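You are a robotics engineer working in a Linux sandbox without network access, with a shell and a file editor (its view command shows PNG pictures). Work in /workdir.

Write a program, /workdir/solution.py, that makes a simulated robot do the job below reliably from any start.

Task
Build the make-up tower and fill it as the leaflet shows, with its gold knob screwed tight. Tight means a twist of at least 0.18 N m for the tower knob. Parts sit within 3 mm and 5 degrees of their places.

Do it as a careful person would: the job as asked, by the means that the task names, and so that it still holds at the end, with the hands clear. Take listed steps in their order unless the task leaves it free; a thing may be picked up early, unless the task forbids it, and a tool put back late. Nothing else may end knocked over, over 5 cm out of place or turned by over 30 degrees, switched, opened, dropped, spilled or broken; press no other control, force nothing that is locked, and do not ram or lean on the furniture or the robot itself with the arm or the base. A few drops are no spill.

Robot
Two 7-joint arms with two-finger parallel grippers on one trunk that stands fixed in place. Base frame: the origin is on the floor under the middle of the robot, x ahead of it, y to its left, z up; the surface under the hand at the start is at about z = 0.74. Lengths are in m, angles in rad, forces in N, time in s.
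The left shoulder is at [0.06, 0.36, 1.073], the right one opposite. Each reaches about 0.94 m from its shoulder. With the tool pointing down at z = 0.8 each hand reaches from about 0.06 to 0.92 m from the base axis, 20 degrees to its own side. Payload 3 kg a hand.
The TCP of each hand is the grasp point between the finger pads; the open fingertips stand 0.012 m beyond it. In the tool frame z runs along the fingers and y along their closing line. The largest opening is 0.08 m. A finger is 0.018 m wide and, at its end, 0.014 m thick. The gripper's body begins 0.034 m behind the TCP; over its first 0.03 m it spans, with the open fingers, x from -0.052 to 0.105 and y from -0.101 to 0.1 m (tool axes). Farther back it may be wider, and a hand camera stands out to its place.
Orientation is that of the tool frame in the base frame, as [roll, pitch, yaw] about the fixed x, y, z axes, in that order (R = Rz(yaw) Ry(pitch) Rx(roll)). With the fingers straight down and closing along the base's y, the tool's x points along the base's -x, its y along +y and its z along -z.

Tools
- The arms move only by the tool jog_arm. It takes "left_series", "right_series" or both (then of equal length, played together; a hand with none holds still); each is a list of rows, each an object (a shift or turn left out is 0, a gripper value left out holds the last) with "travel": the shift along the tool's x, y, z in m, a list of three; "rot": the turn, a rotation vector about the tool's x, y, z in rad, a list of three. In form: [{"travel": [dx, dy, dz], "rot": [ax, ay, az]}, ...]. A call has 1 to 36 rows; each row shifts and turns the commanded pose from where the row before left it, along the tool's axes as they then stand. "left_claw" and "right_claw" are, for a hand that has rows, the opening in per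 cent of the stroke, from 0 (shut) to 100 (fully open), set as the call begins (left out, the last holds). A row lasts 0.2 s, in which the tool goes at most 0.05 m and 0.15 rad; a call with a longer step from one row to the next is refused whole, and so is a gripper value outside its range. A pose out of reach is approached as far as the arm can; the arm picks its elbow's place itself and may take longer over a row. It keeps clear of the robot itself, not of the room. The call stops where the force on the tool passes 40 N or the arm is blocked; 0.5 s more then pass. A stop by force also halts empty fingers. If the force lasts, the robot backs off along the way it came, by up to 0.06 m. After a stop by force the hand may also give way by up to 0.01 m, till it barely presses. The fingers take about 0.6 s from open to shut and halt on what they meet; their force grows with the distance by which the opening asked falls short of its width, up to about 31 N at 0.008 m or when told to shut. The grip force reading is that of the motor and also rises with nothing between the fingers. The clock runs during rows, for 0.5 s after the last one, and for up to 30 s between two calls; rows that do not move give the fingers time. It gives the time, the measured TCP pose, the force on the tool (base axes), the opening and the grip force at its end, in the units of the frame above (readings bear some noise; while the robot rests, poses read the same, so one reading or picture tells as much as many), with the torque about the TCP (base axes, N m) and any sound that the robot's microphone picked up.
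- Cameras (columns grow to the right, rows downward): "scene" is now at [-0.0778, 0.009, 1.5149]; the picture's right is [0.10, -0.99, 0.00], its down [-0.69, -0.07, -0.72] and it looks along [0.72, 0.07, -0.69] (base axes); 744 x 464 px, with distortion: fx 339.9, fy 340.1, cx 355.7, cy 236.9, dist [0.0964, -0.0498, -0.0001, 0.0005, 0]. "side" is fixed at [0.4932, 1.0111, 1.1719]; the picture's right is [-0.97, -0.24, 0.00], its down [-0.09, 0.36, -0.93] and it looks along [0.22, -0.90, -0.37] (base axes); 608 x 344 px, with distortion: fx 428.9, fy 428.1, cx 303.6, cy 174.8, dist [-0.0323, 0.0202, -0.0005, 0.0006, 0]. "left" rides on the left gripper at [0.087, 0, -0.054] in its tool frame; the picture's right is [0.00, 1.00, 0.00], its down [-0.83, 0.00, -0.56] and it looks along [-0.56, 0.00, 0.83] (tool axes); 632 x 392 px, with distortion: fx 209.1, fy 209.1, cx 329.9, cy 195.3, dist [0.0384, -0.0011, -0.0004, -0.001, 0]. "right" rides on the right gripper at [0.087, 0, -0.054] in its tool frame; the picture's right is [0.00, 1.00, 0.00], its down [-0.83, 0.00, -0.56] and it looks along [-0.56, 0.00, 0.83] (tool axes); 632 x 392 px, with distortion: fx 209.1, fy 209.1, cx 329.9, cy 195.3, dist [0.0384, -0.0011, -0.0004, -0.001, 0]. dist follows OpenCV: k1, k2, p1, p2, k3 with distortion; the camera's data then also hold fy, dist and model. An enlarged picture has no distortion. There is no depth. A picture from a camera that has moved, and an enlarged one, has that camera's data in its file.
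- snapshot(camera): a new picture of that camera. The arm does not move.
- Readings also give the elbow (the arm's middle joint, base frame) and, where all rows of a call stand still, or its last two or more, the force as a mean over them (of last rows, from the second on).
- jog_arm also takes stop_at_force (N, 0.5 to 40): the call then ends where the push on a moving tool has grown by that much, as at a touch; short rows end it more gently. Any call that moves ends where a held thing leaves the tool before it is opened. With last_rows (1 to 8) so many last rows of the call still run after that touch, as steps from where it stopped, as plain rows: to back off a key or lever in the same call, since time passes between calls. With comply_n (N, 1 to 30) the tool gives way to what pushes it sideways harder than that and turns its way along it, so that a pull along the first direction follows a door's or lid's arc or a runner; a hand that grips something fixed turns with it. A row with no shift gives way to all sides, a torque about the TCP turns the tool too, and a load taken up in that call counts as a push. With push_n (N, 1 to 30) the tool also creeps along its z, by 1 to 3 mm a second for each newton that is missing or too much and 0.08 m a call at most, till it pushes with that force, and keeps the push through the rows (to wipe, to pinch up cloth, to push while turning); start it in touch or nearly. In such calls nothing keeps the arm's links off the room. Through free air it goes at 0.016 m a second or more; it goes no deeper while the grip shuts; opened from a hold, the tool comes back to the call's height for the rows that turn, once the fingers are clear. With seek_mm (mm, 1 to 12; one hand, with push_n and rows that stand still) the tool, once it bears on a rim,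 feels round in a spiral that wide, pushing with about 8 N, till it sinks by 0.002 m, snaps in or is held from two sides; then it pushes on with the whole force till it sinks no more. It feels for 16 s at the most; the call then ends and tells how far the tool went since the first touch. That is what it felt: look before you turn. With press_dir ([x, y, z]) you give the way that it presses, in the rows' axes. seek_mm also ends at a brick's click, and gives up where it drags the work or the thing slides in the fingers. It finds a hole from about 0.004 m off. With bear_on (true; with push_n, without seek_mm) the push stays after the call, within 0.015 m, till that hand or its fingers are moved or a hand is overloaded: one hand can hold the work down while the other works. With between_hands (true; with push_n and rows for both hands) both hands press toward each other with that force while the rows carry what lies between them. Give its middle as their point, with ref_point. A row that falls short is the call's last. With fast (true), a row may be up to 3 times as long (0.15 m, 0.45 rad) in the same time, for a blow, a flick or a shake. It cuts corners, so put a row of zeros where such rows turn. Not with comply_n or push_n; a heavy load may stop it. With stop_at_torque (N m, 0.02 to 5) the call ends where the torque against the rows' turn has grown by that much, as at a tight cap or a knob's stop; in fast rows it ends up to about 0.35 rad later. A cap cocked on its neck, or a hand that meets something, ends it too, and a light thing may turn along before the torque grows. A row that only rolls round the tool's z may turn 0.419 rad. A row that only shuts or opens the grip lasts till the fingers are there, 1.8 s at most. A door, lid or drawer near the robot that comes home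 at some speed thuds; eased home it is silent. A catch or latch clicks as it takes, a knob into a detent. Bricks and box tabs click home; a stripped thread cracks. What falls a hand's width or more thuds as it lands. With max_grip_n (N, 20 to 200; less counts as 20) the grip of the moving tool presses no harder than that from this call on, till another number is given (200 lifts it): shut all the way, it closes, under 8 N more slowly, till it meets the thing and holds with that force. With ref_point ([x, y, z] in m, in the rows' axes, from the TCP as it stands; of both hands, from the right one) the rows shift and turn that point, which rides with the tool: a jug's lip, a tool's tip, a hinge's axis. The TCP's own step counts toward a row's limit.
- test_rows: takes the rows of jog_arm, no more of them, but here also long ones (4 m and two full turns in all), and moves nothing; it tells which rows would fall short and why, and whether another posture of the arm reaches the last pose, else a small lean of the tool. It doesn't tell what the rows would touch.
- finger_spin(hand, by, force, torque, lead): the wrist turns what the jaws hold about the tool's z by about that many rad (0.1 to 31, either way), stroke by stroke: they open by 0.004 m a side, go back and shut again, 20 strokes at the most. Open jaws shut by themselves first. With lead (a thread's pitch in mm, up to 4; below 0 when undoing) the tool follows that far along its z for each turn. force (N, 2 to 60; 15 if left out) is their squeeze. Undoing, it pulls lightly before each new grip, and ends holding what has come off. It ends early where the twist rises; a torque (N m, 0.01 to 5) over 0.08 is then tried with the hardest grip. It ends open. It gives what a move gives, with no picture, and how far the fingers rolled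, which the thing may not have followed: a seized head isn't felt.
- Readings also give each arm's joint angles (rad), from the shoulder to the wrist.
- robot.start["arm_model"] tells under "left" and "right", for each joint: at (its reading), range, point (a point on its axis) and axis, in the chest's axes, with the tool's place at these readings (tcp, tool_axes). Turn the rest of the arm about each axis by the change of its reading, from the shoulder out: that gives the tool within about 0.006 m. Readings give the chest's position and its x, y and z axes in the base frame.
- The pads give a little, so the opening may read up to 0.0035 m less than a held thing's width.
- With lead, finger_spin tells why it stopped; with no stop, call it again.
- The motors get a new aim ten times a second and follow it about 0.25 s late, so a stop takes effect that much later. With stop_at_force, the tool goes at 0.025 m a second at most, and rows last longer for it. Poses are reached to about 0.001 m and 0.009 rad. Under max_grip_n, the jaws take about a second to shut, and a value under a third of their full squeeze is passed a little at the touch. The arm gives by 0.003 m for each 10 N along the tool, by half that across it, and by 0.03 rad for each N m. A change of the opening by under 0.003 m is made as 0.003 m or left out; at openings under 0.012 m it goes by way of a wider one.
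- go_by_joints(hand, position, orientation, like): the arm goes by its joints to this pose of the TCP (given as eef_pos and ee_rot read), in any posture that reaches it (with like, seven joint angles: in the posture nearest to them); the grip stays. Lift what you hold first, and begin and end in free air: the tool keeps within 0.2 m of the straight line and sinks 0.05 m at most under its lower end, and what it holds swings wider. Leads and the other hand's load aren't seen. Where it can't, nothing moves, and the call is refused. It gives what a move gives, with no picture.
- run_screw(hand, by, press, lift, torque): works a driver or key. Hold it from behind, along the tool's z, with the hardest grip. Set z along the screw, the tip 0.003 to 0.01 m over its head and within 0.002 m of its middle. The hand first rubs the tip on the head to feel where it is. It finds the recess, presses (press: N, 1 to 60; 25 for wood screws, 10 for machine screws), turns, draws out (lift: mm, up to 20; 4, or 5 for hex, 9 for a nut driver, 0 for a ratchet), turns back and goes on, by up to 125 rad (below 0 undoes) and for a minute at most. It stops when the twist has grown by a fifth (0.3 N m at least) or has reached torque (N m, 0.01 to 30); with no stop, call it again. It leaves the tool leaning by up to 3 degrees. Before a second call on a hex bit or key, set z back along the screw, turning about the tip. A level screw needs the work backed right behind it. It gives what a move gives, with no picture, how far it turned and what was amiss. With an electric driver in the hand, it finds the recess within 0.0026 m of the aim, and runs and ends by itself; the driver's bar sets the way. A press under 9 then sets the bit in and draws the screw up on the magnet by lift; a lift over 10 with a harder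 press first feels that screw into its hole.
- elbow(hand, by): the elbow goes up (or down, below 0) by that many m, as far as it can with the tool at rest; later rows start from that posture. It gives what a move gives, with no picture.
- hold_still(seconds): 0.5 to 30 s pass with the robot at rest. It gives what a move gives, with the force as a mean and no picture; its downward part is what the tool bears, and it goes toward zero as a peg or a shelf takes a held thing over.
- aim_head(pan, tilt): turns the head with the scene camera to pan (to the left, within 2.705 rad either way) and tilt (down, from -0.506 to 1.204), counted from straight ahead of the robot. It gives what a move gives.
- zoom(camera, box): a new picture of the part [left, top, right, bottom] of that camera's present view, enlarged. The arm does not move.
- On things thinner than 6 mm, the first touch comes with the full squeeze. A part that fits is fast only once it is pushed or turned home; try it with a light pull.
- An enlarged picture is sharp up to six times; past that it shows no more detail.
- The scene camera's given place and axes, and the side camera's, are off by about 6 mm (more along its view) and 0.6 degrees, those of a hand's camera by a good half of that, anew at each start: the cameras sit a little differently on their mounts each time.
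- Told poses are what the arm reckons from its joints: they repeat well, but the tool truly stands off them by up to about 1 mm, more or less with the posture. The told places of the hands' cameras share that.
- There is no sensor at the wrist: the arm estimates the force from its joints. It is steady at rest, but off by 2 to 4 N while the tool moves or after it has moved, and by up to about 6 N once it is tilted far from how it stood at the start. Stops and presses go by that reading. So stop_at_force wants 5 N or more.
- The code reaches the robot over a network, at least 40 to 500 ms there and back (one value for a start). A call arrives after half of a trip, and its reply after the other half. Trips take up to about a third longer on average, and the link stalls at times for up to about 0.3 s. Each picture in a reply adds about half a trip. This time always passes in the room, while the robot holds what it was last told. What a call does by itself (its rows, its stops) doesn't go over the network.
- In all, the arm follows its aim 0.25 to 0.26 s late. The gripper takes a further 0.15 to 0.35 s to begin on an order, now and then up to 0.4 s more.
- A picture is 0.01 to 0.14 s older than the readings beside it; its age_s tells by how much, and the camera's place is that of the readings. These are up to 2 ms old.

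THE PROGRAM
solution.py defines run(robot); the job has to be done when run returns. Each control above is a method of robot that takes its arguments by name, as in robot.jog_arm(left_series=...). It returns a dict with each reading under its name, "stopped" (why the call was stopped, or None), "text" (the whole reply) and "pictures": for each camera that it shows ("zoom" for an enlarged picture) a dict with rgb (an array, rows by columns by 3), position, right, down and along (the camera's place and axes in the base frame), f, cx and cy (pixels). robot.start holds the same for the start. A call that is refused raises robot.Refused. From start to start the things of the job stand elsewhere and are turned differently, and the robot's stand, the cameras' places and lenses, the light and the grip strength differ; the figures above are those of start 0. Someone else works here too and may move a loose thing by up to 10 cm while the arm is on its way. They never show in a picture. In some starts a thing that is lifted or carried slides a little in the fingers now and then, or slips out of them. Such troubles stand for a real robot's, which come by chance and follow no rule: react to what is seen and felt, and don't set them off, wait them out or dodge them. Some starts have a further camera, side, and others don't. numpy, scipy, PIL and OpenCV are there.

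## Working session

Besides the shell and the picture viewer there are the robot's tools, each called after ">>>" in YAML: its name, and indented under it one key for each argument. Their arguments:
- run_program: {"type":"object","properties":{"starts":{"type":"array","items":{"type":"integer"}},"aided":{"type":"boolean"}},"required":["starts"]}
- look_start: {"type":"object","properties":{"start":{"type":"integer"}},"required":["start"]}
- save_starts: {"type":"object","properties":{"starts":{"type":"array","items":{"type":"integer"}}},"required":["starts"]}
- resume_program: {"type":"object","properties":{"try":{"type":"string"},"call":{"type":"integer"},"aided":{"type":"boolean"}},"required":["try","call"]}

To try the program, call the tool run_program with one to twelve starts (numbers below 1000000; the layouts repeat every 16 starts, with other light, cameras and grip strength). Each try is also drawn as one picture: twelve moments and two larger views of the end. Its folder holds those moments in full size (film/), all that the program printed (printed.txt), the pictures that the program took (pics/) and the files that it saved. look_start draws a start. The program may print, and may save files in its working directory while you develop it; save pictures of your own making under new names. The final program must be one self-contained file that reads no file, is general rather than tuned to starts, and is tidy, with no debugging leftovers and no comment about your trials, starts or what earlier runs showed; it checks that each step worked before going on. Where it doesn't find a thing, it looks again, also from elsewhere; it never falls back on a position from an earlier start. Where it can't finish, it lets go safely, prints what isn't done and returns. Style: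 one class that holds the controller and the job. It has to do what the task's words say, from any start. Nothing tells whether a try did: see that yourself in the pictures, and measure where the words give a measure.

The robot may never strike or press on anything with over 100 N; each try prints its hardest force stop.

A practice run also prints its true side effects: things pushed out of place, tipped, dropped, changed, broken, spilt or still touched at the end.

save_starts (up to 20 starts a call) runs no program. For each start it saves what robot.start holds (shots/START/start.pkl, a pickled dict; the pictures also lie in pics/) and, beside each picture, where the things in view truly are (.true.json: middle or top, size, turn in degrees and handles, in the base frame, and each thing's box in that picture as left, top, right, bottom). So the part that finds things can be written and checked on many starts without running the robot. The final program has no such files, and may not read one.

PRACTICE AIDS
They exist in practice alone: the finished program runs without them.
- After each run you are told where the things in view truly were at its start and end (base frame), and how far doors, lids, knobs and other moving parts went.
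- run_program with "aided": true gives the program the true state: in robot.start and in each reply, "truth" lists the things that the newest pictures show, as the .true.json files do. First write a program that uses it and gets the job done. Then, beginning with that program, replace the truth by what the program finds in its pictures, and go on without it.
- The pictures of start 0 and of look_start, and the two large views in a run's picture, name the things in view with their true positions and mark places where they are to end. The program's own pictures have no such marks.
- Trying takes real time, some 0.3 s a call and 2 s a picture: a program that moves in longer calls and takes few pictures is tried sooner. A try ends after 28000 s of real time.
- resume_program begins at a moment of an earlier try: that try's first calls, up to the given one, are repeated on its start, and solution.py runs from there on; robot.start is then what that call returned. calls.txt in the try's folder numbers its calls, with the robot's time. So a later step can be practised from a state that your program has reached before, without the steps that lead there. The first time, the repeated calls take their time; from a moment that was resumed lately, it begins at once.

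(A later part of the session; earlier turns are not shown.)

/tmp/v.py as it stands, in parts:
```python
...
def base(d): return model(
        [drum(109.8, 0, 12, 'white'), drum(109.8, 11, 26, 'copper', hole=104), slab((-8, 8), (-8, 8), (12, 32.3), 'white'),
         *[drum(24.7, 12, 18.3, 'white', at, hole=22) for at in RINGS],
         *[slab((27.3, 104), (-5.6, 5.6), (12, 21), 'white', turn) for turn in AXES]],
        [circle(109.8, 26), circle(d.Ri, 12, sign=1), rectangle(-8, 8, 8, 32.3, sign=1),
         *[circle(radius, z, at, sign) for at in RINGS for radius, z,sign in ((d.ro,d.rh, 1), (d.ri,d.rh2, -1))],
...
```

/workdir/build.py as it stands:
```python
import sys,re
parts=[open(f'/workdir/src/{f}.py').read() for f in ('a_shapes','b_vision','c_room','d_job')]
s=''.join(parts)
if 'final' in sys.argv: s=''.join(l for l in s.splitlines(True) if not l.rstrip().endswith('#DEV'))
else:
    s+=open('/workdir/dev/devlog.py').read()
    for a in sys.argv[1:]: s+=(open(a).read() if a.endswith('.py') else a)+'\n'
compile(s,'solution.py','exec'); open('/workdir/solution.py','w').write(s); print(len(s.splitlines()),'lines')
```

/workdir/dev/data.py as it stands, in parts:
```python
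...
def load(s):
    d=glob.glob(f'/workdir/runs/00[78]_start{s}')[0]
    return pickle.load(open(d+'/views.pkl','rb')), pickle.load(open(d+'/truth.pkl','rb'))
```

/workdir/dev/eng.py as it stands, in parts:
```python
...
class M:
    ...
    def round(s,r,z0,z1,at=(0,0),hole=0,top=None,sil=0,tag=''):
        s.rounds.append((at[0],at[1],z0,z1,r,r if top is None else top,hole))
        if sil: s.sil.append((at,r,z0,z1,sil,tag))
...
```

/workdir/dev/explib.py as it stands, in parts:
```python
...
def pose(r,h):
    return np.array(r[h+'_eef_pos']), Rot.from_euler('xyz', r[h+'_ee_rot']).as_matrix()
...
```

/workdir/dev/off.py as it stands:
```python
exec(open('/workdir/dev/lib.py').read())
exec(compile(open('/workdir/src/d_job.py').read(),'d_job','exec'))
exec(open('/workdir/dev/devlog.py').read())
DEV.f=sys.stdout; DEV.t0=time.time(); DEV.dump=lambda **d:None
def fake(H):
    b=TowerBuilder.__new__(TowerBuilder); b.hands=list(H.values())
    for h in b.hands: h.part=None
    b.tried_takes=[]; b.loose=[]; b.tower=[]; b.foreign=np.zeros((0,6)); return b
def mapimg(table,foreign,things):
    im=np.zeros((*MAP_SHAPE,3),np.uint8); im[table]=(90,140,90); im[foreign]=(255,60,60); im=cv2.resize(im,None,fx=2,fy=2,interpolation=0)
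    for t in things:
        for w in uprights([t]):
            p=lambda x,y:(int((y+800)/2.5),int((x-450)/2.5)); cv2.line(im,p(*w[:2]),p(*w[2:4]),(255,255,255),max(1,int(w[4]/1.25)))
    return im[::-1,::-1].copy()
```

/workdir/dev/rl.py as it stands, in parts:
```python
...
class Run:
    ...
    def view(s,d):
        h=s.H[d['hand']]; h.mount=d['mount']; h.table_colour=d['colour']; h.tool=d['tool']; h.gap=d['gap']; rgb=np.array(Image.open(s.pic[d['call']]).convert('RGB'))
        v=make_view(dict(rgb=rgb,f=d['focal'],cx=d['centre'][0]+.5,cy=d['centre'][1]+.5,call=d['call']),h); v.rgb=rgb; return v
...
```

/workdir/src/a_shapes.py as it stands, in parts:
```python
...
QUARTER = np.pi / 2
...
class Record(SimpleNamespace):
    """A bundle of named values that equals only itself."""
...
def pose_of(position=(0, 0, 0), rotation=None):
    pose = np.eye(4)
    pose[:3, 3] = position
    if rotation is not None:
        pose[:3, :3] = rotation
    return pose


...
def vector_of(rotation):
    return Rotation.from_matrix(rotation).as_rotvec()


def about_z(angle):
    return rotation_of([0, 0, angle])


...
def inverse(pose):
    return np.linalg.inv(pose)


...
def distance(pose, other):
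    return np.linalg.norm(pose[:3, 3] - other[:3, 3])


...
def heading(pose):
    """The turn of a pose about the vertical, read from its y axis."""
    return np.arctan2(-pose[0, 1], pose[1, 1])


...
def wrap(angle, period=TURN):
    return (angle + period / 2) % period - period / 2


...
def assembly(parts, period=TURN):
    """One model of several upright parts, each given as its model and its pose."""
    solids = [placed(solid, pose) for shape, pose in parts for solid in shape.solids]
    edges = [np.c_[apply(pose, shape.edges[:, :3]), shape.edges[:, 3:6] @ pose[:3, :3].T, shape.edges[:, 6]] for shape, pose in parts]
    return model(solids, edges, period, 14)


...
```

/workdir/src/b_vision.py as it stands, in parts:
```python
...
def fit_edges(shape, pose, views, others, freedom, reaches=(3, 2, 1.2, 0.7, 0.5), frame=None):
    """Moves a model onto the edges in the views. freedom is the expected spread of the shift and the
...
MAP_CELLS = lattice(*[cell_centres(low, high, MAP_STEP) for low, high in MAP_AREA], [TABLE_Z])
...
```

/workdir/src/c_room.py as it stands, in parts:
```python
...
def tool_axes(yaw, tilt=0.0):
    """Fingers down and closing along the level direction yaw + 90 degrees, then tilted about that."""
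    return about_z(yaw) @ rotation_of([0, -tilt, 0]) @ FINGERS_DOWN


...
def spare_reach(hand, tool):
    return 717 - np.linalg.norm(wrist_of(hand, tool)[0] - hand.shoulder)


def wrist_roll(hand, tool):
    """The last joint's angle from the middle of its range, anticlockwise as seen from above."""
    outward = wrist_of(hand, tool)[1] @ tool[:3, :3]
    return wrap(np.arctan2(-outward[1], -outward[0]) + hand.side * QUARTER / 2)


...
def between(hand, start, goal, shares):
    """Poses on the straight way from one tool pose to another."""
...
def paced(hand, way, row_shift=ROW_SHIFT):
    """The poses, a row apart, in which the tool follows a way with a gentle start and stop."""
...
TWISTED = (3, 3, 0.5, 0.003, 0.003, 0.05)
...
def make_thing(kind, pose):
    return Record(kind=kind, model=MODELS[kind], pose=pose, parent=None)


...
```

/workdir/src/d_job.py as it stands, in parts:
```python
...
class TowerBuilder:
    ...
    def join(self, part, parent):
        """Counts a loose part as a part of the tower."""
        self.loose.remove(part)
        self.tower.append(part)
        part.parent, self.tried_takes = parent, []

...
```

```bash
cd /workdir; grep -B6 -A2 "SETBACK the right hand" runs/017_start39/log.txt | cut -c1-260 | head -40; grep -B6 -A2 "SETBACK the right hand" runs/017_start44/log.txt | cut -c1-260 | head -40; cat dev/explib.py | head -50
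```

```text
[679 1239]  PRESS lipstick [ 0.21  0.66 -0.03] [ 1. -0.  4.] F [-0.8  -0.21  3.1 ]
[680 1240]   jog r 1 [693.  91. 948.] err [0.12 0.49 0.5 ] [-1.  1. -4.] F [-0.6 -0.5  1.2] gap 19.60 {} 
[681 1241]   jog r 1 [693.  91. 948.] err [0.52 0.39 0.9 ] [-1. -0. -4.] F [-0.7 -0.4  1.4] gap 29.60 {'claw': 36.2} 
[682 1243]   jog r 5 [693.  91. 983.] err [-0.08 -0.11  1.  ] [-1. -0. -4.] F [-0.5  0.  -0.1] gap 29.60 {} 
[684 1244]   refit lipstick d [ 0.9   0.12 -0.34] [-4. -6.  0.] z 888.30 sup 0.88 113
[685 1249]   jog r 17 [ 450. -480. 1150.] err [ 14.81  37.46 -13.85] [-2. -5. -6.] F [0.6 1.2 0.3] gap 79.90 {'claw': 100.0} stopped in row 17 (right hand): the arm was blocked; the commanded pose is now the measured one
[685 1249] SETBACK the right hand was stopped on its way: stopped in row 17 (right hand): the arm was blocked; the commanded pose is now the measured one
[686 1250]   jog r 1 [ 465. -443. 1136.] err [-0.3  0.5  0.5] [-0.  2.  0.] F [0.6 0.9 0.5] gap 79.90 {'claw': 100.0} 
[687 1250]   jog r 1 [ 465. -443. 1136.] err [-0.3  0.5  0.5] [-0.  2.  0.] F [0.5 1.1 0.5] gap 79.90 {} 
[688 1253]   jog r 7 [ 580. -300. 1120.] err [-0.09  0.96 -0.55] [-1.  2. -6.] F [-1.2 -0.5  0.7] gap 79.90 {'claw': 100.0} 
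[689 1255]   jog l 7 [ 580.  300. 1120.] err [0.9  0.5  0.14] [ 1. -0. -6.] F [-1.2  1.2  0.8] gap 79.60 {'claw': 100.0} 
[694 1256] survey tower 0.47 0.57 1.9 rac47/100 (47/100) div[-0.23 -0.18 -0.4  -0.53] missing {}
[695 1261]   jog r 7 [ 450. -480. 1150.] err [20.21 28.36 -5.15] [-2. -3. -6.] F [-0.1  1.4  0.9] gap 79.90 {'claw': 100.0} stopped in row 7 (right hand): the arm was blocked; the commanded pose is now the measured one
[695 1261] SETBACK the right hand was stopped on its way: stopped in row 7 (right hand): the arm was blocked; the commanded pose is now the measured one
[696 1263]   jog r 7 [ 580. -300. 1120.] err [ 0.91  1.16 -0.05] [2. 2. 4.] F [ 0.2  0.3 -1.1] gap 79.90 {'claw': 100.0} 
[701 1264] survey tower 0.54 0.56 1.5 rac49/100 (49/100) div[-0.23 -0.25 -0.41 -0.57] missing {}
[702 1270]   jog r 7 [ 450. -480. 1150.] err [21.61 30.06 -4.45] [-2. -3.  2.] F [0.8 0.6 0.8] gap 79.90 {'claw': 100.0} stopped in row 7 (right hand): the arm was blocked; the commanded pose is now the measured one
[702 1270] SETBACK the right hand was stopped on its way: stopped in row 7 (right hand): the arm was blocked; the commanded pose is now the measured one
[703 1272]   jog r 7 [ 580. -300. 1120.] err [-0.09  0.16  0.15] [-1. -3.  2.] F [-0.6 -1.3  0.6] gap 79.90 {'claw': 100.0} 
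[708 1274] survey tower 0.48 0.52 1.5 rac51/100 (48/100) div[-0.19 -0.29 -0.4  -0.57] missing {}
[616 1057]   refit base d [-0.03  0.01 -0.02] [  1.  -3. 160.] z 739.82 sup 0.83 169
[616 1057]   refit large tier d [ 0.37 -0.02  0.01] [  6.   0. -74.] z 822.07 sup 0.54 532
[616 1057]   refit small tier d [0.15 0.53 0.13] [ -5.   1. -44.] z 884.54 sup 0.83 1362
[616 1057] NOTE twists [-5.79 -5.21] base [657.73  27.   739.82] 179.95
[617 1068]   jog l 32 [ 450.  480. 1150.] err [-0.6   0.2  -0.97] [ 5. -0. -2.] F [-0.5 -0.3 -1.5] gap 79.60 {'claw': 100.0} 
[618 1072]   jog r 16 [658.  28. 926.] err [ 2.21  4.6  21.12] [-21. -25.  -1.] F [-4.6 -1.4 36. ] gap 39.10 {'claw': 48.8} 
[618 1072] SETBACK the right hand fell short
[619 1074]   jog l 1 [ 450.  480. 1150.] err [-0.6  -0.5  -1.27] [ 4. -0. -2.] F [-0.6 -1.  -1.5] gap 79.60 {'claw': 100.0} 
[620 1075]   jog l 1 [ 450.  480. 1150.] err [-0.6  -0.5  -1.17] [ 4. -0. -2.] F [-0.6 -1.  -1.5] gap 79.60 {} 
import numpy as np, time, pickle
from scipy.spatial.transform import Rotation as Rot
def pose(r,h):
    return np.array(r[h+'_eef_pos']), Rot.from_euler('xyz', r[h+'_ee_rot']).as_matrix()
D=np.diag([-1.,1,-1])
def ori(yaw,tilt=0.0):
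    return Rot.from_euler('z',yaw).as_matrix()@Rot.from_euler('y',-tilt).as_matrix()@D
class X:
    def __init__(s,robot):
        s.robot=robot; s.r=robot.start; s.log=[]; s.n=0
        s.yt={}
        for h in ('left','right'):
            p,R=pose(s.r,h)
            s.yt[h]=(np.arctan2(-R[0,1],R[1,1]),0.0)
    def go(s,h,p1,yaw=None,tilt=None,step=0.04,**kw):
        p,R=pose(s.r,h); p1=np.array(p1,float)
        y0,t0=s.yt[h]
        yaw=y0 if yaw is None else yaw; tilt=t0 if tilt is None else tilt
        n=max(1,int(np.ceil(max(np.linalg.norm(p1-p)/step,np.hypot(yaw-y0,tilt-t0)/0.13))))
        rows=[]
        for i in range(1,n+1):
            Rn=ori(y0+(yaw-y0)*i/n,t0+(tilt-t0)*i/n)
            rows.append(dict(travel=(R.T@(p1-p)/n).tolist(),rot=Rot.from_matrix(R.T@Rn).as_rotvec().tolist())); R=Rn
        for k in range(0,n,36):
            s.r=s.robot.jog_arm(**{h+'_series':rows[k:k+36]},**kw)
        s.yt[h]=(yaw,tilt)
        pe,Re=pose(s.r,h)
        print('go',h,np.round(p1,4),round(yaw,2),round(tilt,2),'err mm',np.round((pe-p1)*1e3,1),'rot',np.round(Rot.from_matrix(Re@R.T).as_rotvec(),3),'F',s.r[h+'_force'],'q',s.r[h+'_joint angles'],s.r['stopped'] or '')
    def claw(s,h,mm,**kw):
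        s.r=s.robot.jog_arm(**{h+'_series':[{}],h+'_claw':mm/0.8},**kw)
        print('claw',h,mm,'gap',s.r[h+'_finger_gap'],'f',s.r[h+'_gripper_force'],s.r['stopped'] or '')
    def still(s,t=0.5):
        s.r=s.robot.hold_still(seconds=t)
    def zoom(s,cam,box,tag):
        r=s.robot.zoom(camera=cam,box=[float(b) for b in box])
        d=dict(r['pictures']['zoom']); d['tag']=tag; d['cam']=cam
        d['r']={k:v for k,v in s.r.items() if k not in('pictures','text')}
        s.log.append(d); return d
    def look(s,h,c,rad,tag,hgt=0.0):
        p,R=pose(s.r,h)
        a=np.linspace(0,6.283,24)
        P=np.array([[c[0]+rad*np.cos(t),c[1]+rad*np.sin(t),c[2]+z] for t in a for z in (0,hgt)])
        q=(P-p)@R-np.array([0.087,0,-0.054])
        C=np.array([[0,1,0],[-0.829,0,-0.559],[-0.559,0,0.829]])
        q=q@C.T; uv=q[:,:2]/q[:,2:]; r2=(uv**2).sum(1,keepdims=True)
        uv=uv*(1+0.0384*r2)*209.1+[329.9,195.3]
        lo=np.clip(uv.min(0)-8,0,[632,392]); hi=np.clip(uv.max(0)+8,0,[632,392])
        return s.zoom(h,[lo[0],lo[1],hi[0],hi[1]],tag)
    def save(s,name='views.pkl'):
        pickle.dump(s.log,open(name,'wb'))
```

```bash
cd /workdir; cat > dev/e7.py <<'E'
exec(open('/workdir/dev/rl.py').read()) if False else None
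def run(robot):
    np.set_printoptions(suppress=True,linewidth=200,precision=3)
    r=robot.hold_still(seconds=0.5)
    print(r['text'])
    h=Record(name='right',side=-1,shoulder=np.array([60.,-360,1073]))
    tool=pose_of(1000*np.array(r['right_eef_pos']),Rotation.from_euler('xyz',r['right_ee_rot']).as_matrix())
    goal=pose_of((902,-192,835),tool_axes(3.01,0.6))
    for tilt in (0.6,-0.6):
        goal=pose_of((902,-192,835),tool_axes(3.01,tilt))
        way=between(h,tool,goal,np.linspace(0,1,30))
        print(tilt,[round(spare_reach(h,p)) for p in way]); print([round(wrist_roll(h,p),2) for p in way])
        if spare_reach(h,goal)>0: break
    poses=paced(h,way)
    steps=[inverse(a)@b for a,b in zip([tool,*poses],poses)]
    rows=[{'travel':(s[:3,3]/1000).tolist(),'rot':vector_of(s[:3,:3]).tolist()} for s in steps]
    print(robot.test_rows(right_series=rows)['text'])
    print(robot.jog_arm(right_series=rows)['text'])
E
python build.py dev/e7.py; grep -n "PICK bottle" runs/017_start34/log.txt | tail -1
```

```text
1934 lines
376:[401 642 real 838] PICK bottle right [ 725. -258.  741.] -> [718.  79. 827.] h 38.50 None leans 0.00 0.00 tools 0.00 0.00 cost 2.71 tilt 0.00 yaws 1.05 -0.00
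```

>>> resume_program:
  try: "017_start34"
  call: 424
  aided: true

```text
start 34: the program ran to its end; ended at 678 s after 3 calls; force stops 0; side effects: none; picture: runs/018_start34/film.png
truly, at the start (base frame, m): tower base middle [0.76, 0.053, 0.757], turned -78.0 degrees; cream pot middle [0.586, 0.017, 0.76], turned 168.0 degrees; divider middle [0.655, 0.51, 0.771], turned 15.0 degrees; cream pot middle [0.586, 0.16, 0.76], turned -4.0 degrees; divider middle [0.664, 0.476, 0.771], turned 15.0 degrees; cream pot middle [0.652, 0.307, 0.76], turned -98.0 degrees; divider middle [0.673, 0.442, 0.771], turned 15.0 degrees; cream pot middle [0.662, 0.234, 0.76], turned -74.0 degrees; divider middle [0.682, 0.408, 0.771], turned 15.0 degrees; tower column middle [0.783, -0.332, 0.784], turned -59.0 degrees; large tier middle [0.855, 0.305, 0.791], turned -93.0 degrees; small tier middle [0.903, -0.192, 0.755], turned 82.0 degrees; serum bottle middle [0.656, -0.147, 0.767], turned 36.0 degrees; black lipstick middle [0.732, -0.312, 0.774], turned 25.0 degrees; serum bottle middle [0.783, -0.396, 0.767], turned 172.0 degrees; black lipstick middle [0.58, -0.077, 0.774], turned 152.0 degrees
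truly, at the end (base frame, m): tower base middle [0.672, 0.033, 0.757], turned -90.0 degrees; cream pot middle [0.718, -0.013, 0.772], turned -163.0 degrees; divider middle [0.672, -0.033, 0.775], turned -90.0 degrees; cream pot middle [0.626, -0.013, 0.772], turned -49.0 degrees; divider middle [0.671, 0.099, 0.775], turned -90.0 degrees; cream pot middle [0.718, 0.08, 0.772], turned 171.0 degrees; divider middle [0.737, 0.033, 0.775], turned 0.0 degrees; cream pot middle [0.625, 0.08, 0.772], turned -58.0 degrees; divider middle [0.606, 0.033, 0.775], turned 0.0 degrees; tower column middle [0.672, 0.033, 0.796], turned 0.0 degrees; large tier middle [0.672, 0.033, 0.873], turned -180.0 degrees; small tier middle [0.903, -0.192, 0.755], turned 82.0 degrees; serum bottle middle [0.626, -0.013, 0.854], turned 156.0 degrees; black lipstick middle [0.732, -0.312, 0.774], turned 25.0 degrees; serum bottle middle [0.719, -0.014, 0.854], turned 127.0 degrees; black lipstick middle [0.58, -0.077, 0.774], turned 152.0 degrees
tilt: [0.023, 0.775]
0.6 [14, 18, 22, 25, 29, 33, 36, 38, 39, 40, 39, 37, 34, 29, 23, 16, 7, -3, -14, -27, -40, -55, -70, -86, -102, -118, -135, -150, -165, -179]
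[np.float64(-1.38), np.float64(-1.26), np.float64(-1.15), np.float64(-1.03), np.float64(-0.91), np.float64(-0.79), np.float64(-0.66), np.float64(-0.54), np.float64(-0.41), np.float64(-0.29), np.float64(-0.16), np.float64(-0.03), np.float64(0.1), np.float64(0.23), np.float64(0.36), np.float64(0.48), np.float64(0.6), np.float64(0.72), np.float64(0.84), np.float64(0.95), np.float64(1.06), np.float64(1.17), np.float64(1.28), np.float64(1.38), np.float64(1.49), np.float64(1.59), np.float64(1.7), np.float64(1.8), np.float64(1.91), np.float64(2.02)]
-0.6 [14, 10, 5, 0, -5, -11, -16, -21, -25, -29, -32, -35, -36, -36, -35, -33, -29, -25, -20, -15, -8, -2, 5, 11, 17, 23, 27, 31, 33, 34]
[np.float64(-1.38), np.float64(-1.26), np.float64(-1.14), np.float64(-1.02), np.float64(-0.9), np.float64(-0.79), np.float64(-0.67), np.float64(-0.56), np.float64(-0.44), np.float64(-0.33), np.float64(-0.21), np.float64(-0.1), np.float64(0.01), np.float64(0.12), np.float64(0.23), np.float64(0.34), np.float64(0.45), np.float64(0.55), np.float64(0.65), np.float64(0.76), np.float64(0.86), np.float64(0.96), np.float64(1.06), np.float64(1.16), np.float64(1.27), np.float64(1.37), np.float64(1.49), np.float64(1.61), np.float64(1.74), np.float64(1.88)]
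right hand would fall short: row 5, 6, 7, 8, 10 (row 5: the arm is stretched; short by 0.011 m and 0.105 rad; another posture of the arm reaches the last pose)
time: 677.6
left_eef_pos: [0.4497, 0.4802, 1.1499]
left_ee_rot: [-3.14, 0.002, 3.142]
left_force: [-0.3, -1.0, -1.5]
left_moment: [-0.01, 0.03, -0.01]
left_finger_gap: 0.0795
left_gripper_force: 0.1
left_joint angles: [-0.508, -0.483, 0.176, 2.346, 0.087, 1.274, -0.377]
left_elbow: [0.0011, 0.3111, 1.3901]
right_eef_pos: [0.7391, 0.0459, 0.8978]
right_ee_rot: [3.135, -0.073, -2.782]
right_force: [0.0, 1.0, 0.2]
right_moment: [-0.14, 0.01, -0.09]
right_finger_gap: 0.0252
right_gripper_force: 0.1
right_joint angles: [0.543, 1.236, -0.03, 0.517, 0.047, 1.459, 0.166]
right_elbow: [0.3399, -0.1938, 1.099]
right hand out of reach, approached as far as the arm can: row 5 (row 5: the arm is stretched; short by 0.011 m and 0.105 rad)
right joints allow a turn about the tool's z of: [1.92, -3.84]
chest position: [-0.0002, 0.0, 1.0729]
chest axes: [[1.0, 0.0, 0.0001], [0.0, 1.0, 0.0], [-0.0001, 0.0, 1.0]]
head pan, tilt: [0.023, 0.775]
```

```bash
cd /workdir; cat > dev/e8.py <<'E'
def run(robot):
    np.set_printoptions(suppress=True,linewidth=200,precision=3)
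    r=robot.hold_still(seconds=0.5)
    print(r['text'])
    h=Record(name='right',side=-1,shoulder=np.array([60.,-360,1073]))
    def go(goal):
        r=robot.hold_still(seconds=0.5)
        tool=pose_of(1000*np.array(r['right_eef_pos']),Rotation.from_euler('xyz',r['right_ee_rot']).as_matrix())
        poses=paced(h,[tool,goal])
        steps=[inverse(a)@b for a,b in zip([tool,*poses],poses)]
        rows=[{'travel':(s[:3,3]/1000).tolist(),'rot':vector_of(s[:3,:3]).tolist()} for s in steps]
        print(robot.test_rows(right_series=rows)['text'])
        r=robot.jog_arm(right_series=rows)
        print([l for l in r['text'].splitlines() if not l.startswith(('left','chest','head'))])
    go(pose_of((693,91,1050),tool_axes(0)))
    go(pose_of((580,-300,1120),tool_axes(0)))
    go(pose_of((450,-480,1150),tool_axes(0)))
    robot.aim_head(pan=-1.3,tilt=0.5)
    robot.snapshot(camera='scene')
E
python build.py dev/e8.py
```

```text
1935 lines
```

>>> resume_program:
  try: "017_start39"
  call: 684
  aided: true

```text
start 39: the program ran to its end; ended at 1259 s after 12 calls; force stops 0; side effects: none; picture: runs/019_start39/film.png
truly, at the start (base frame, m): tower base middle [0.769, 0.129, 0.757], turned -87.0 degrees; cream pot middle [0.618, 0.394, 0.76], turned -115.0 degrees; divider middle [0.642, 0.568, 0.771], turned 14.0 degrees; cream pot middle [0.575, 0.309, 0.76], turned -71.0 degrees; divider middle [0.651, 0.534, 0.771], turned 14.0 degrees; cream pot middle [0.801, 0.33, 0.76], turned -89.0 degrees; divider middle [0.659, 0.5, 0.771], turned 14.0 degrees; cream pot middle [0.706, 0.305, 0.76], turned -47.0 degrees; divider middle [0.667, 0.466, 0.771], turned 14.0 degrees; tower column middle [0.595, 0.109, 0.784], turned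 -68.0 degrees; large tier middle [0.944, 0.491, 0.791], turned 110.0 degrees; small tier middle [0.876, -0.107, 0.755], turned -64.0 degrees; serum bottle middle [0.853, -0.341, 0.767], turned 139.0 degrees; black lipstick middle [0.645, -0.051, 0.774], turned -3.0 degrees; serum bottle middle [0.696, -0.315, 0.767], turned 159.0 degrees; black lipstick middle [0.712, -0.194, 0.774], turned 125.0 degrees
truly, at the end (base frame, m): tower base middle [0.658, 0.093, 0.757], turned -90.0 degrees; cream pot middle [0.703, 0.046, 0.772], turned -116.0 degrees; divider middle [0.657, 0.027, 0.775], turned -90.0 degrees; cream pot middle [0.706, 0.139, 0.772], turned -161.0 degrees; divider middle [0.658, 0.159, 0.775], turned -91.0 degrees; cream pot middle [0.611, 0.139, 0.772], turned -90.0 degrees; divider middle [0.723, 0.092, 0.775], turned -1.0 degrees; cream pot middle [0.611, 0.047, 0.772], turned -137.0 degrees; divider middle [0.592, 0.093, 0.775], turned -1.0 degrees; tower column middle [0.658, 0.093, 0.796], turned -91.0 degrees; large tier middle [0.658, 0.093, 0.873], turned -1.0 degrees; small tier middle [0.659, 0.093, 0.899], turned -91.0 degrees; serum bottle middle [0.705, 0.139, 0.854], turned 108.0 degrees; black lipstick middle [0.693, 0.093, 0.923], turned -79.0 degrees; serum bottle middle [0.613, 0.14, 0.854], turned -156.0 degrees; black lipstick middle [0.624, 0.094, 0.923], turned 63.0 degrees
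time: 1245.8
left_eef_pos: [0.4499, 0.4802, 1.1499]
left_ee_rot: [3.141, 0.003, -3.138]
left_force: [-0.7, 0.8, 0.1]
left_mean force: [-0.62, 0.65, 0.12]
left_moment: [-0.22, -0.09, 0.14]
left_finger_gap: 0.0796
left_gripper_force: 0.0
left_joint angles: [-1.332, -0.749, 0.803, 2.316, 0.52, 1.419, -0.764]
left_elbow: [0.0769, 0.1779, 1.343]
right_eef_pos: [0.6933, 0.0931, 0.9845]
right_ee_rot: [3.14, 0.002, 3.131]
right_force: [-0.5, 0.2, 0.0]
right_mean force: [-0.48, 0.1, -0.17]
right_moment: [-0.14, 0.04, -0.13]
right_finger_gap: 0.0296
right_gripper_force: 0.1
right_joint angles: [0.866, 0.944, -0.482, 0.918, 0.394, 1.353, 0.49]
right_elbow: [0.283, -0.1573, 1.1988]
chest position: [-0.0001, 0.0001, 1.0731]
chest axes: [[1.0, 0.0, 0.0], [0.0, 1.0, 0.0], [0.0, 0.0, 1.0]]
head pan, tilt: [0.143, 0.777]
every row is in reach
['time: 1248.7', 'right_eef_pos: [0.6927, 0.0908, 1.0496]', 'right_ee_rot: [3.14, 0.003, 3.14]', 'right_force: [-0.1, 1.0, 0.2]', 'right_moment: [-0.17, 0.2, -0.08]', 'right_finger_gap: 0.0296', 'right_gripper_force: 0.0', 'right_joint angles: [0.819, 0.941, -0.469, 0.74, 0.374, 1.515, 0.51]', 'right_elbow: [0.291, -0.1671, 1.2]', "right joints allow a turn about the tool's z of: [1.571, -4.363]"]
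every row is in reach
['time: 1253.3', 'right_eef_pos: [0.5797, -0.3002, 1.1205]', 'right_ee_rot: [-3.14, 0.0, 3.14]', 'right_force: [0.3, 0.6, 0.7]', 'right_moment: [-0.15, 0.34, 0.0]', 'right_finger_gap: 0.0296', 'right_gripper_force: 0.0', 'right_joint angles: [0.876, -0.145, -0.726, 2.063, -0.105, 1.189, 0.195]', 'right_elbow: [0.112, -0.3829, 1.395]', "right joints allow a turn about the tool's z of: [1.92, -4.363]"]
every row is in reach
['time: 1256.9', 'right_eef_pos: [0.4501, -0.48, 1.1502]', 'right_ee_rot: [-3.14, 0.0, 3.142]', 'right_force: [-0.2, 1.9, -0.1]', 'right_moment: [-0.29, 0.18, -0.03]', 'right_finger_gap: 0.0296', 'right_gripper_force: 0.1', 'right_joint angles: [0.628, -0.682, -0.737, 2.323, -0.449, 1.381, 0.106]', 'right_elbow: [-0.0299, -0.4939, 1.3571]', "right joints allow a turn about the tool's z of: [2.269, -4.363]"]
```

```bash
cd /workdir; ls runs/019_start39 runs/019_start39/pics | tail -12; ls runs/017_start39/film
```

```text
calls.txt
film
film.png
pics
printed.txt
solution.py

runs/019_start39/pics:
737_zoom.json
737_zoom.png
749_scene.json
749_scene.png
00_0s.png
01_36s.png
02_63s.png
03_153s.png
04_218s.png
05_307s.png
06_385s.png
07_542s.png
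08_746s.png
09_1039s.png
10_1157s.png
11_1309s.png
```

View /workdir/runs/017_start39/film.png

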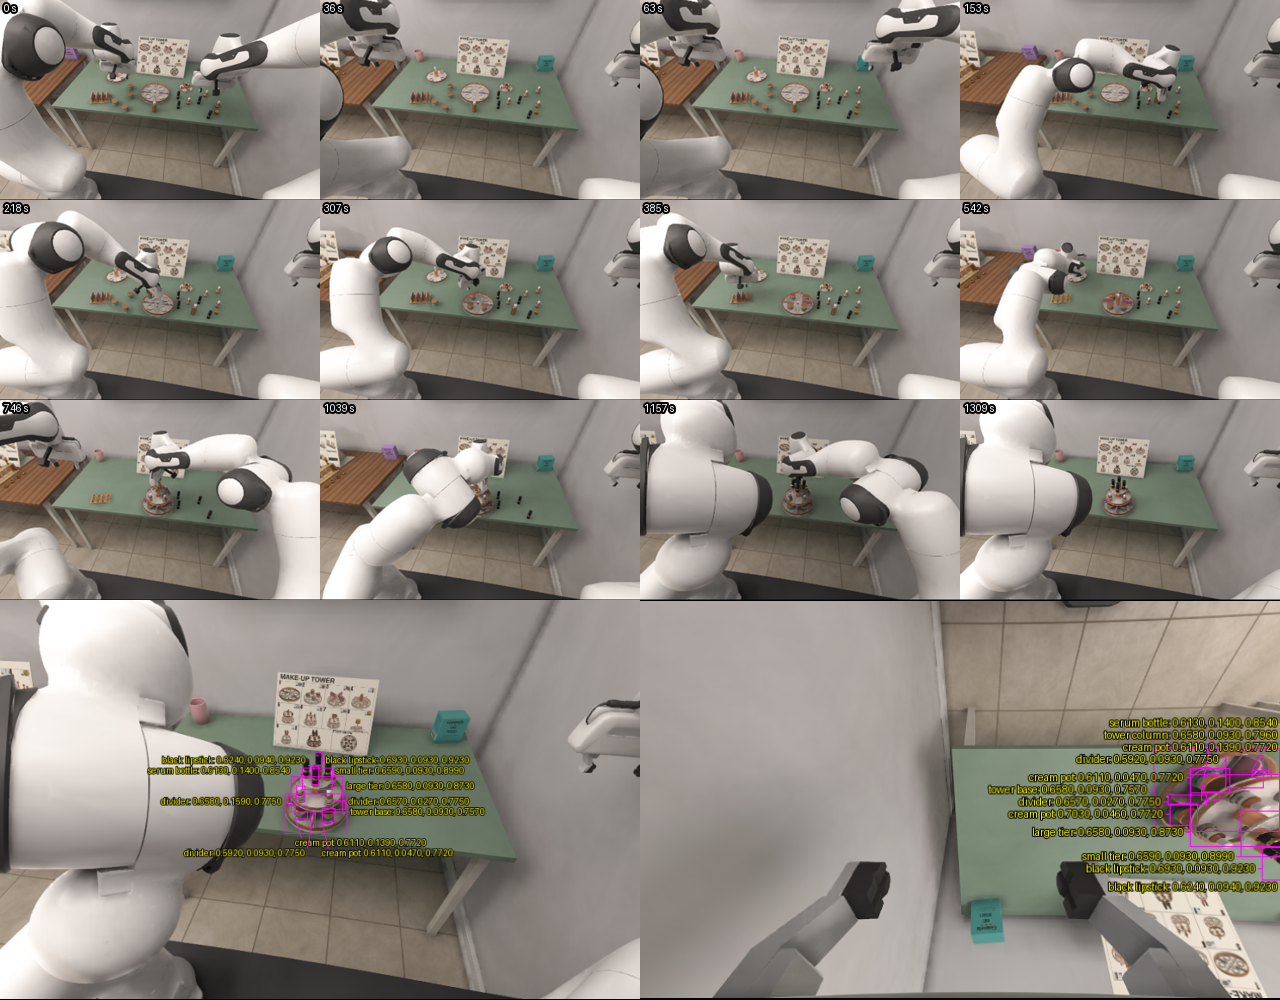

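View /workdir/runs/019_start39/pics/749_scene.png

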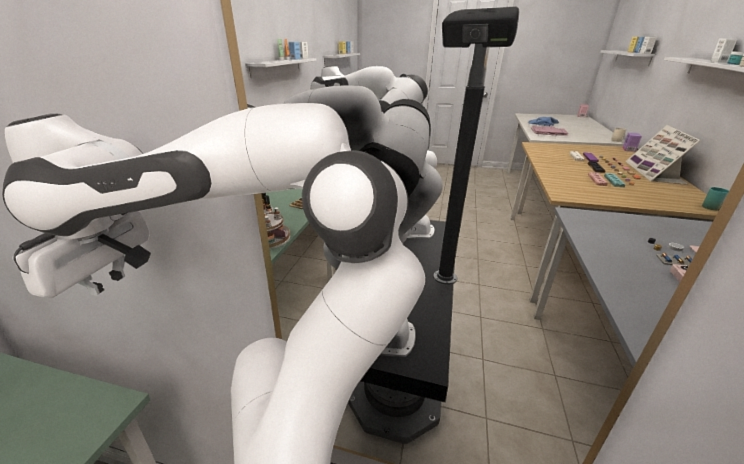

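```bash
cd /workdir; cat runs/019_start39/pics/749_scene.json; echo; ls shots | head -30; ls shots/0 shots/0/pics; python - <<'E'
import pickle,numpy as np
s=pickle.load(open('/workdir/shots/0/start.pkl','rb'))
print(s.keys()); print(s['arm_model']['right'])
E
```

```text
{"position": [-0.1382, -0.0927, 1.5391], "right": [-0.9635, -0.2678, 0.0], "down": [-0.1282, 0.4612, -0.878], "along": [0.2351, -0.8459, -0.4787], "f": 343.7, "cx": 355.7, "cy": 236.9, "fy": 343.9, "dist": [0.0964, -0.0498, -0.0001, 0.0005, 0], "model": "radial", "age_s": 0.032}
0
1
10
11
12
13
14
15
2
3
4
5
6
7
8
9
shots/0:
pics
start.pkl

shots/0/pics:
000_left.json
000_left.png
000_left.true.json
000_right.json
000_right.png
000_right.true.json
000_scene.json
000_scene.png
000_scene.true.json
000_side.json
000_side.png
000_side.true.json
dict_keys(['stopped', 'text', 'time', 'left_eef_pos', 'left_ee_rot', 'left_force', 'left_moment', 'left_finger_gap', 'left_gripper_force', 'left_joint angles', 'left_elbow', 'right_eef_pos', 'right_ee_rot', 'right_force', 'right_moment', 'right_finger_gap', 'right_gripper_force', 'right_joint angles', 'right_elbow', 'chest position', 'chest axes', 'head pan, tilt', 'pictures', 'arm_model'])
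{'at': [0.12811, -0.11816, 0.09826, 2.21692, 0.01466, 1.04161, 0.22183], 'range': [[-2.86234, 2.86234], [-1.72788, 1.72788], [-2.86234, 2.86234], [0.10472, 3.03687], [-2.86234, 2.86234], [-0.57596, 3.12414], [-3.64774, 2.07694]], 'point': [[0.06, -0.36, 0.0], [0.06, -0.36, 0.0], [0.0231, -0.3648, 0.3138], [0.1029, -0.3463, 0.3235], [0.4669, -0.2642, 0.2011], [0.4669, -0.2642, 0.2011], [0.5529, -0.245, 0.0941]], 'axis': [[0.0, 0.0, 1.0], [-0.1277, 0.9918, 0.0], [-0.1169, -0.0151, 0.993], [-0.2238, 0.9746, -0.0116], [0.8429, 0.1876, -0.5042], [-0.2166, 0.9763, 0.0012], [0.0003, 0.0013, -1.0]], 'slides': [False, False, False, False, False, False, False], 'tcp': [0.5529, -0.2449, -0.0059], 'tool_axes': [[-1.0, 0.0035, -0.0003], [0.0035, 1.0, 0.0013], [0.0003, 0.0013, -1.0]]}
```

```bash
cd /workdir; cat > dev/t14.py <<'E'
exec(open('/workdir/dev/rl.py').read())
for d in sorted(glob.glob('/workdir/runs/017_*')):
    r=Run(os.path.basename(d))
    m=[e for e in r.L if e['tag']=='map'][0]; ys=MAP_CELLS[m['table'].ravel()]
    es=[e for e in r.L if e['tag']=='refit' and e['kind']=='base' and len(e['views'])==4]
    if not es: continue
    first=es[0]; base=make_thing('base',first['before'])
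    others=[make_thing(*o) for o in first['others']]
    low=[t for t in others if t.kind in('pot','divider')]
    shape=assembly([(t.model,inverse(base.pose)@t.pose) for t in [base,*low]],QUARTER)
    out=[]
    for e in es:
        views=[r.view(v) for v in e['views']]
        rest=[make_thing(*o) for o in e['others'] if o[0] not in('pot','divider')]
        fits=[fit_edges(shape,base.pose@pose_of(rotation=about_z(t)),views,rest,TWISTED,(2,2,1.2,0.7,0.5)) for t in np.linspace(-.105,.105,7)]
        b=max(fits,key=lambda f:f.support)
        out.append(f'{np.degrees(wrap(heading(b.pose)-heading(base.pose))):.1f}/{distance(b.pose,base.pose):.1f} s{b.support:.2f} n{b.count} min{min(f.support for f in fits):.2f}')
    print(d[-7:],'table y',ys[:,1].min(),ys[:,1].max(),'x',ys[:,0].min(),'|',' | '.join(out))
E
time python dev/t14.py
```

```text
start32 table y -577.5 777.5 x 547.5 | 0.3/1.3 s0.76 n228 min0.67 | 0.3/0.8 s0.78 n264 min0.66 | -2.1/1.1 s0.77 n256 min0.64 | -0.1/2.3 s0.76 n285 min0.65
start33 table y -727.5 627.5 x 542.5 | 0.2/0.7 s0.77 n250 min0.69 | 0.3/0.8 s0.78 n256 min0.66 | 0.1/0.7 s0.76 n256 min0.65 | 0.4/0.5 s0.76 n275 min0.68
start35 table y -727.5 627.5 x 542.5 | 0.0/0.8 s0.82 n257 min0.67 | -0.0/0.6 s0.83 n217 min0.69 | 0.1/1.1 s0.83 n210 min0.66 | 0.2/1.3 s0.78 n279 min0.62
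start37 table y -677.5 677.5 x 547.5 | -0.3/0.7 s0.76 n268 min0.62 | -0.2/0.5 s0.75 n238 min0.62 | -0.2/0.9 s0.79 n276 min0.63 | 0.0/0.8 s0.77 n292 min0.60
start38 table y -577.5 777.5 x 542.5 | 0.6/1.1 s0.76 n165 min0.65 | 0.5/1.0 s0.78 n215 min0.60 | 0.4/1.2 s0.75 n208 min0.65 | 0.6/1.0 s0.77 n243 min0.58
start39 table y -542.5 822.5 x 542.5 | 0.1/1.9 s0.56 n221 min0.45 | 0.0/1.8 s0.48 n238 min0.35 | 0.3/2.2 s0.61 n241 min0.40 | 0.0/1.8 s0.54 n264 min0.42
start40 table y -677.5 677.5 x 547.5 | 0.3/0.9 s0.73 n191 min0.61 | -3.9/1.0 s0.71 n180 min0.62 | 0.3/0.8 s0.74 n255 min0.61
start41 table y -627.5 727.5 x 542.5 | 0.1/0.8 s0.79 n249 min0.63 | 0.2/0.9 s0.82 n275 min0.64 | 0.1/1.1 s0.74 n289 min0.60
start42 table y -727.5 632.5 x 542.5 | -0.0/1.1 s0.82 n269 min0.65 | -0.1/0.4 s0.80 n264 min0.59 | -0.1/0.8 s0.80 n286 min0.62
start43 table y -677.5 677.5 x 547.5 | 0.3/1.0 s0.74 n255 min0.65 | 0.4/0.9 s0.72 n285 min0.59 | 0.3/1.0 s0.72 n287 min0.62 | 0.1/1.3 s0.73 n309 min0.59
start44 table y -637.5 722.5 x 542.5 | 0.8/0.4 s0.77 n220 min0.60 | 0.7/0.8 s0.80 n222 min0.65 | 0.6/0.9 s0.74 n253 min0.62 | -3.9/2.4 s0.68 n199 min0.39 | -5.9/2.3 s0.71 n198 min0.60 | -5.8/1.8 s0.66 n248 min0.56
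real	1m7.453s
user	1m7.220s
sys	0m0.138s
```

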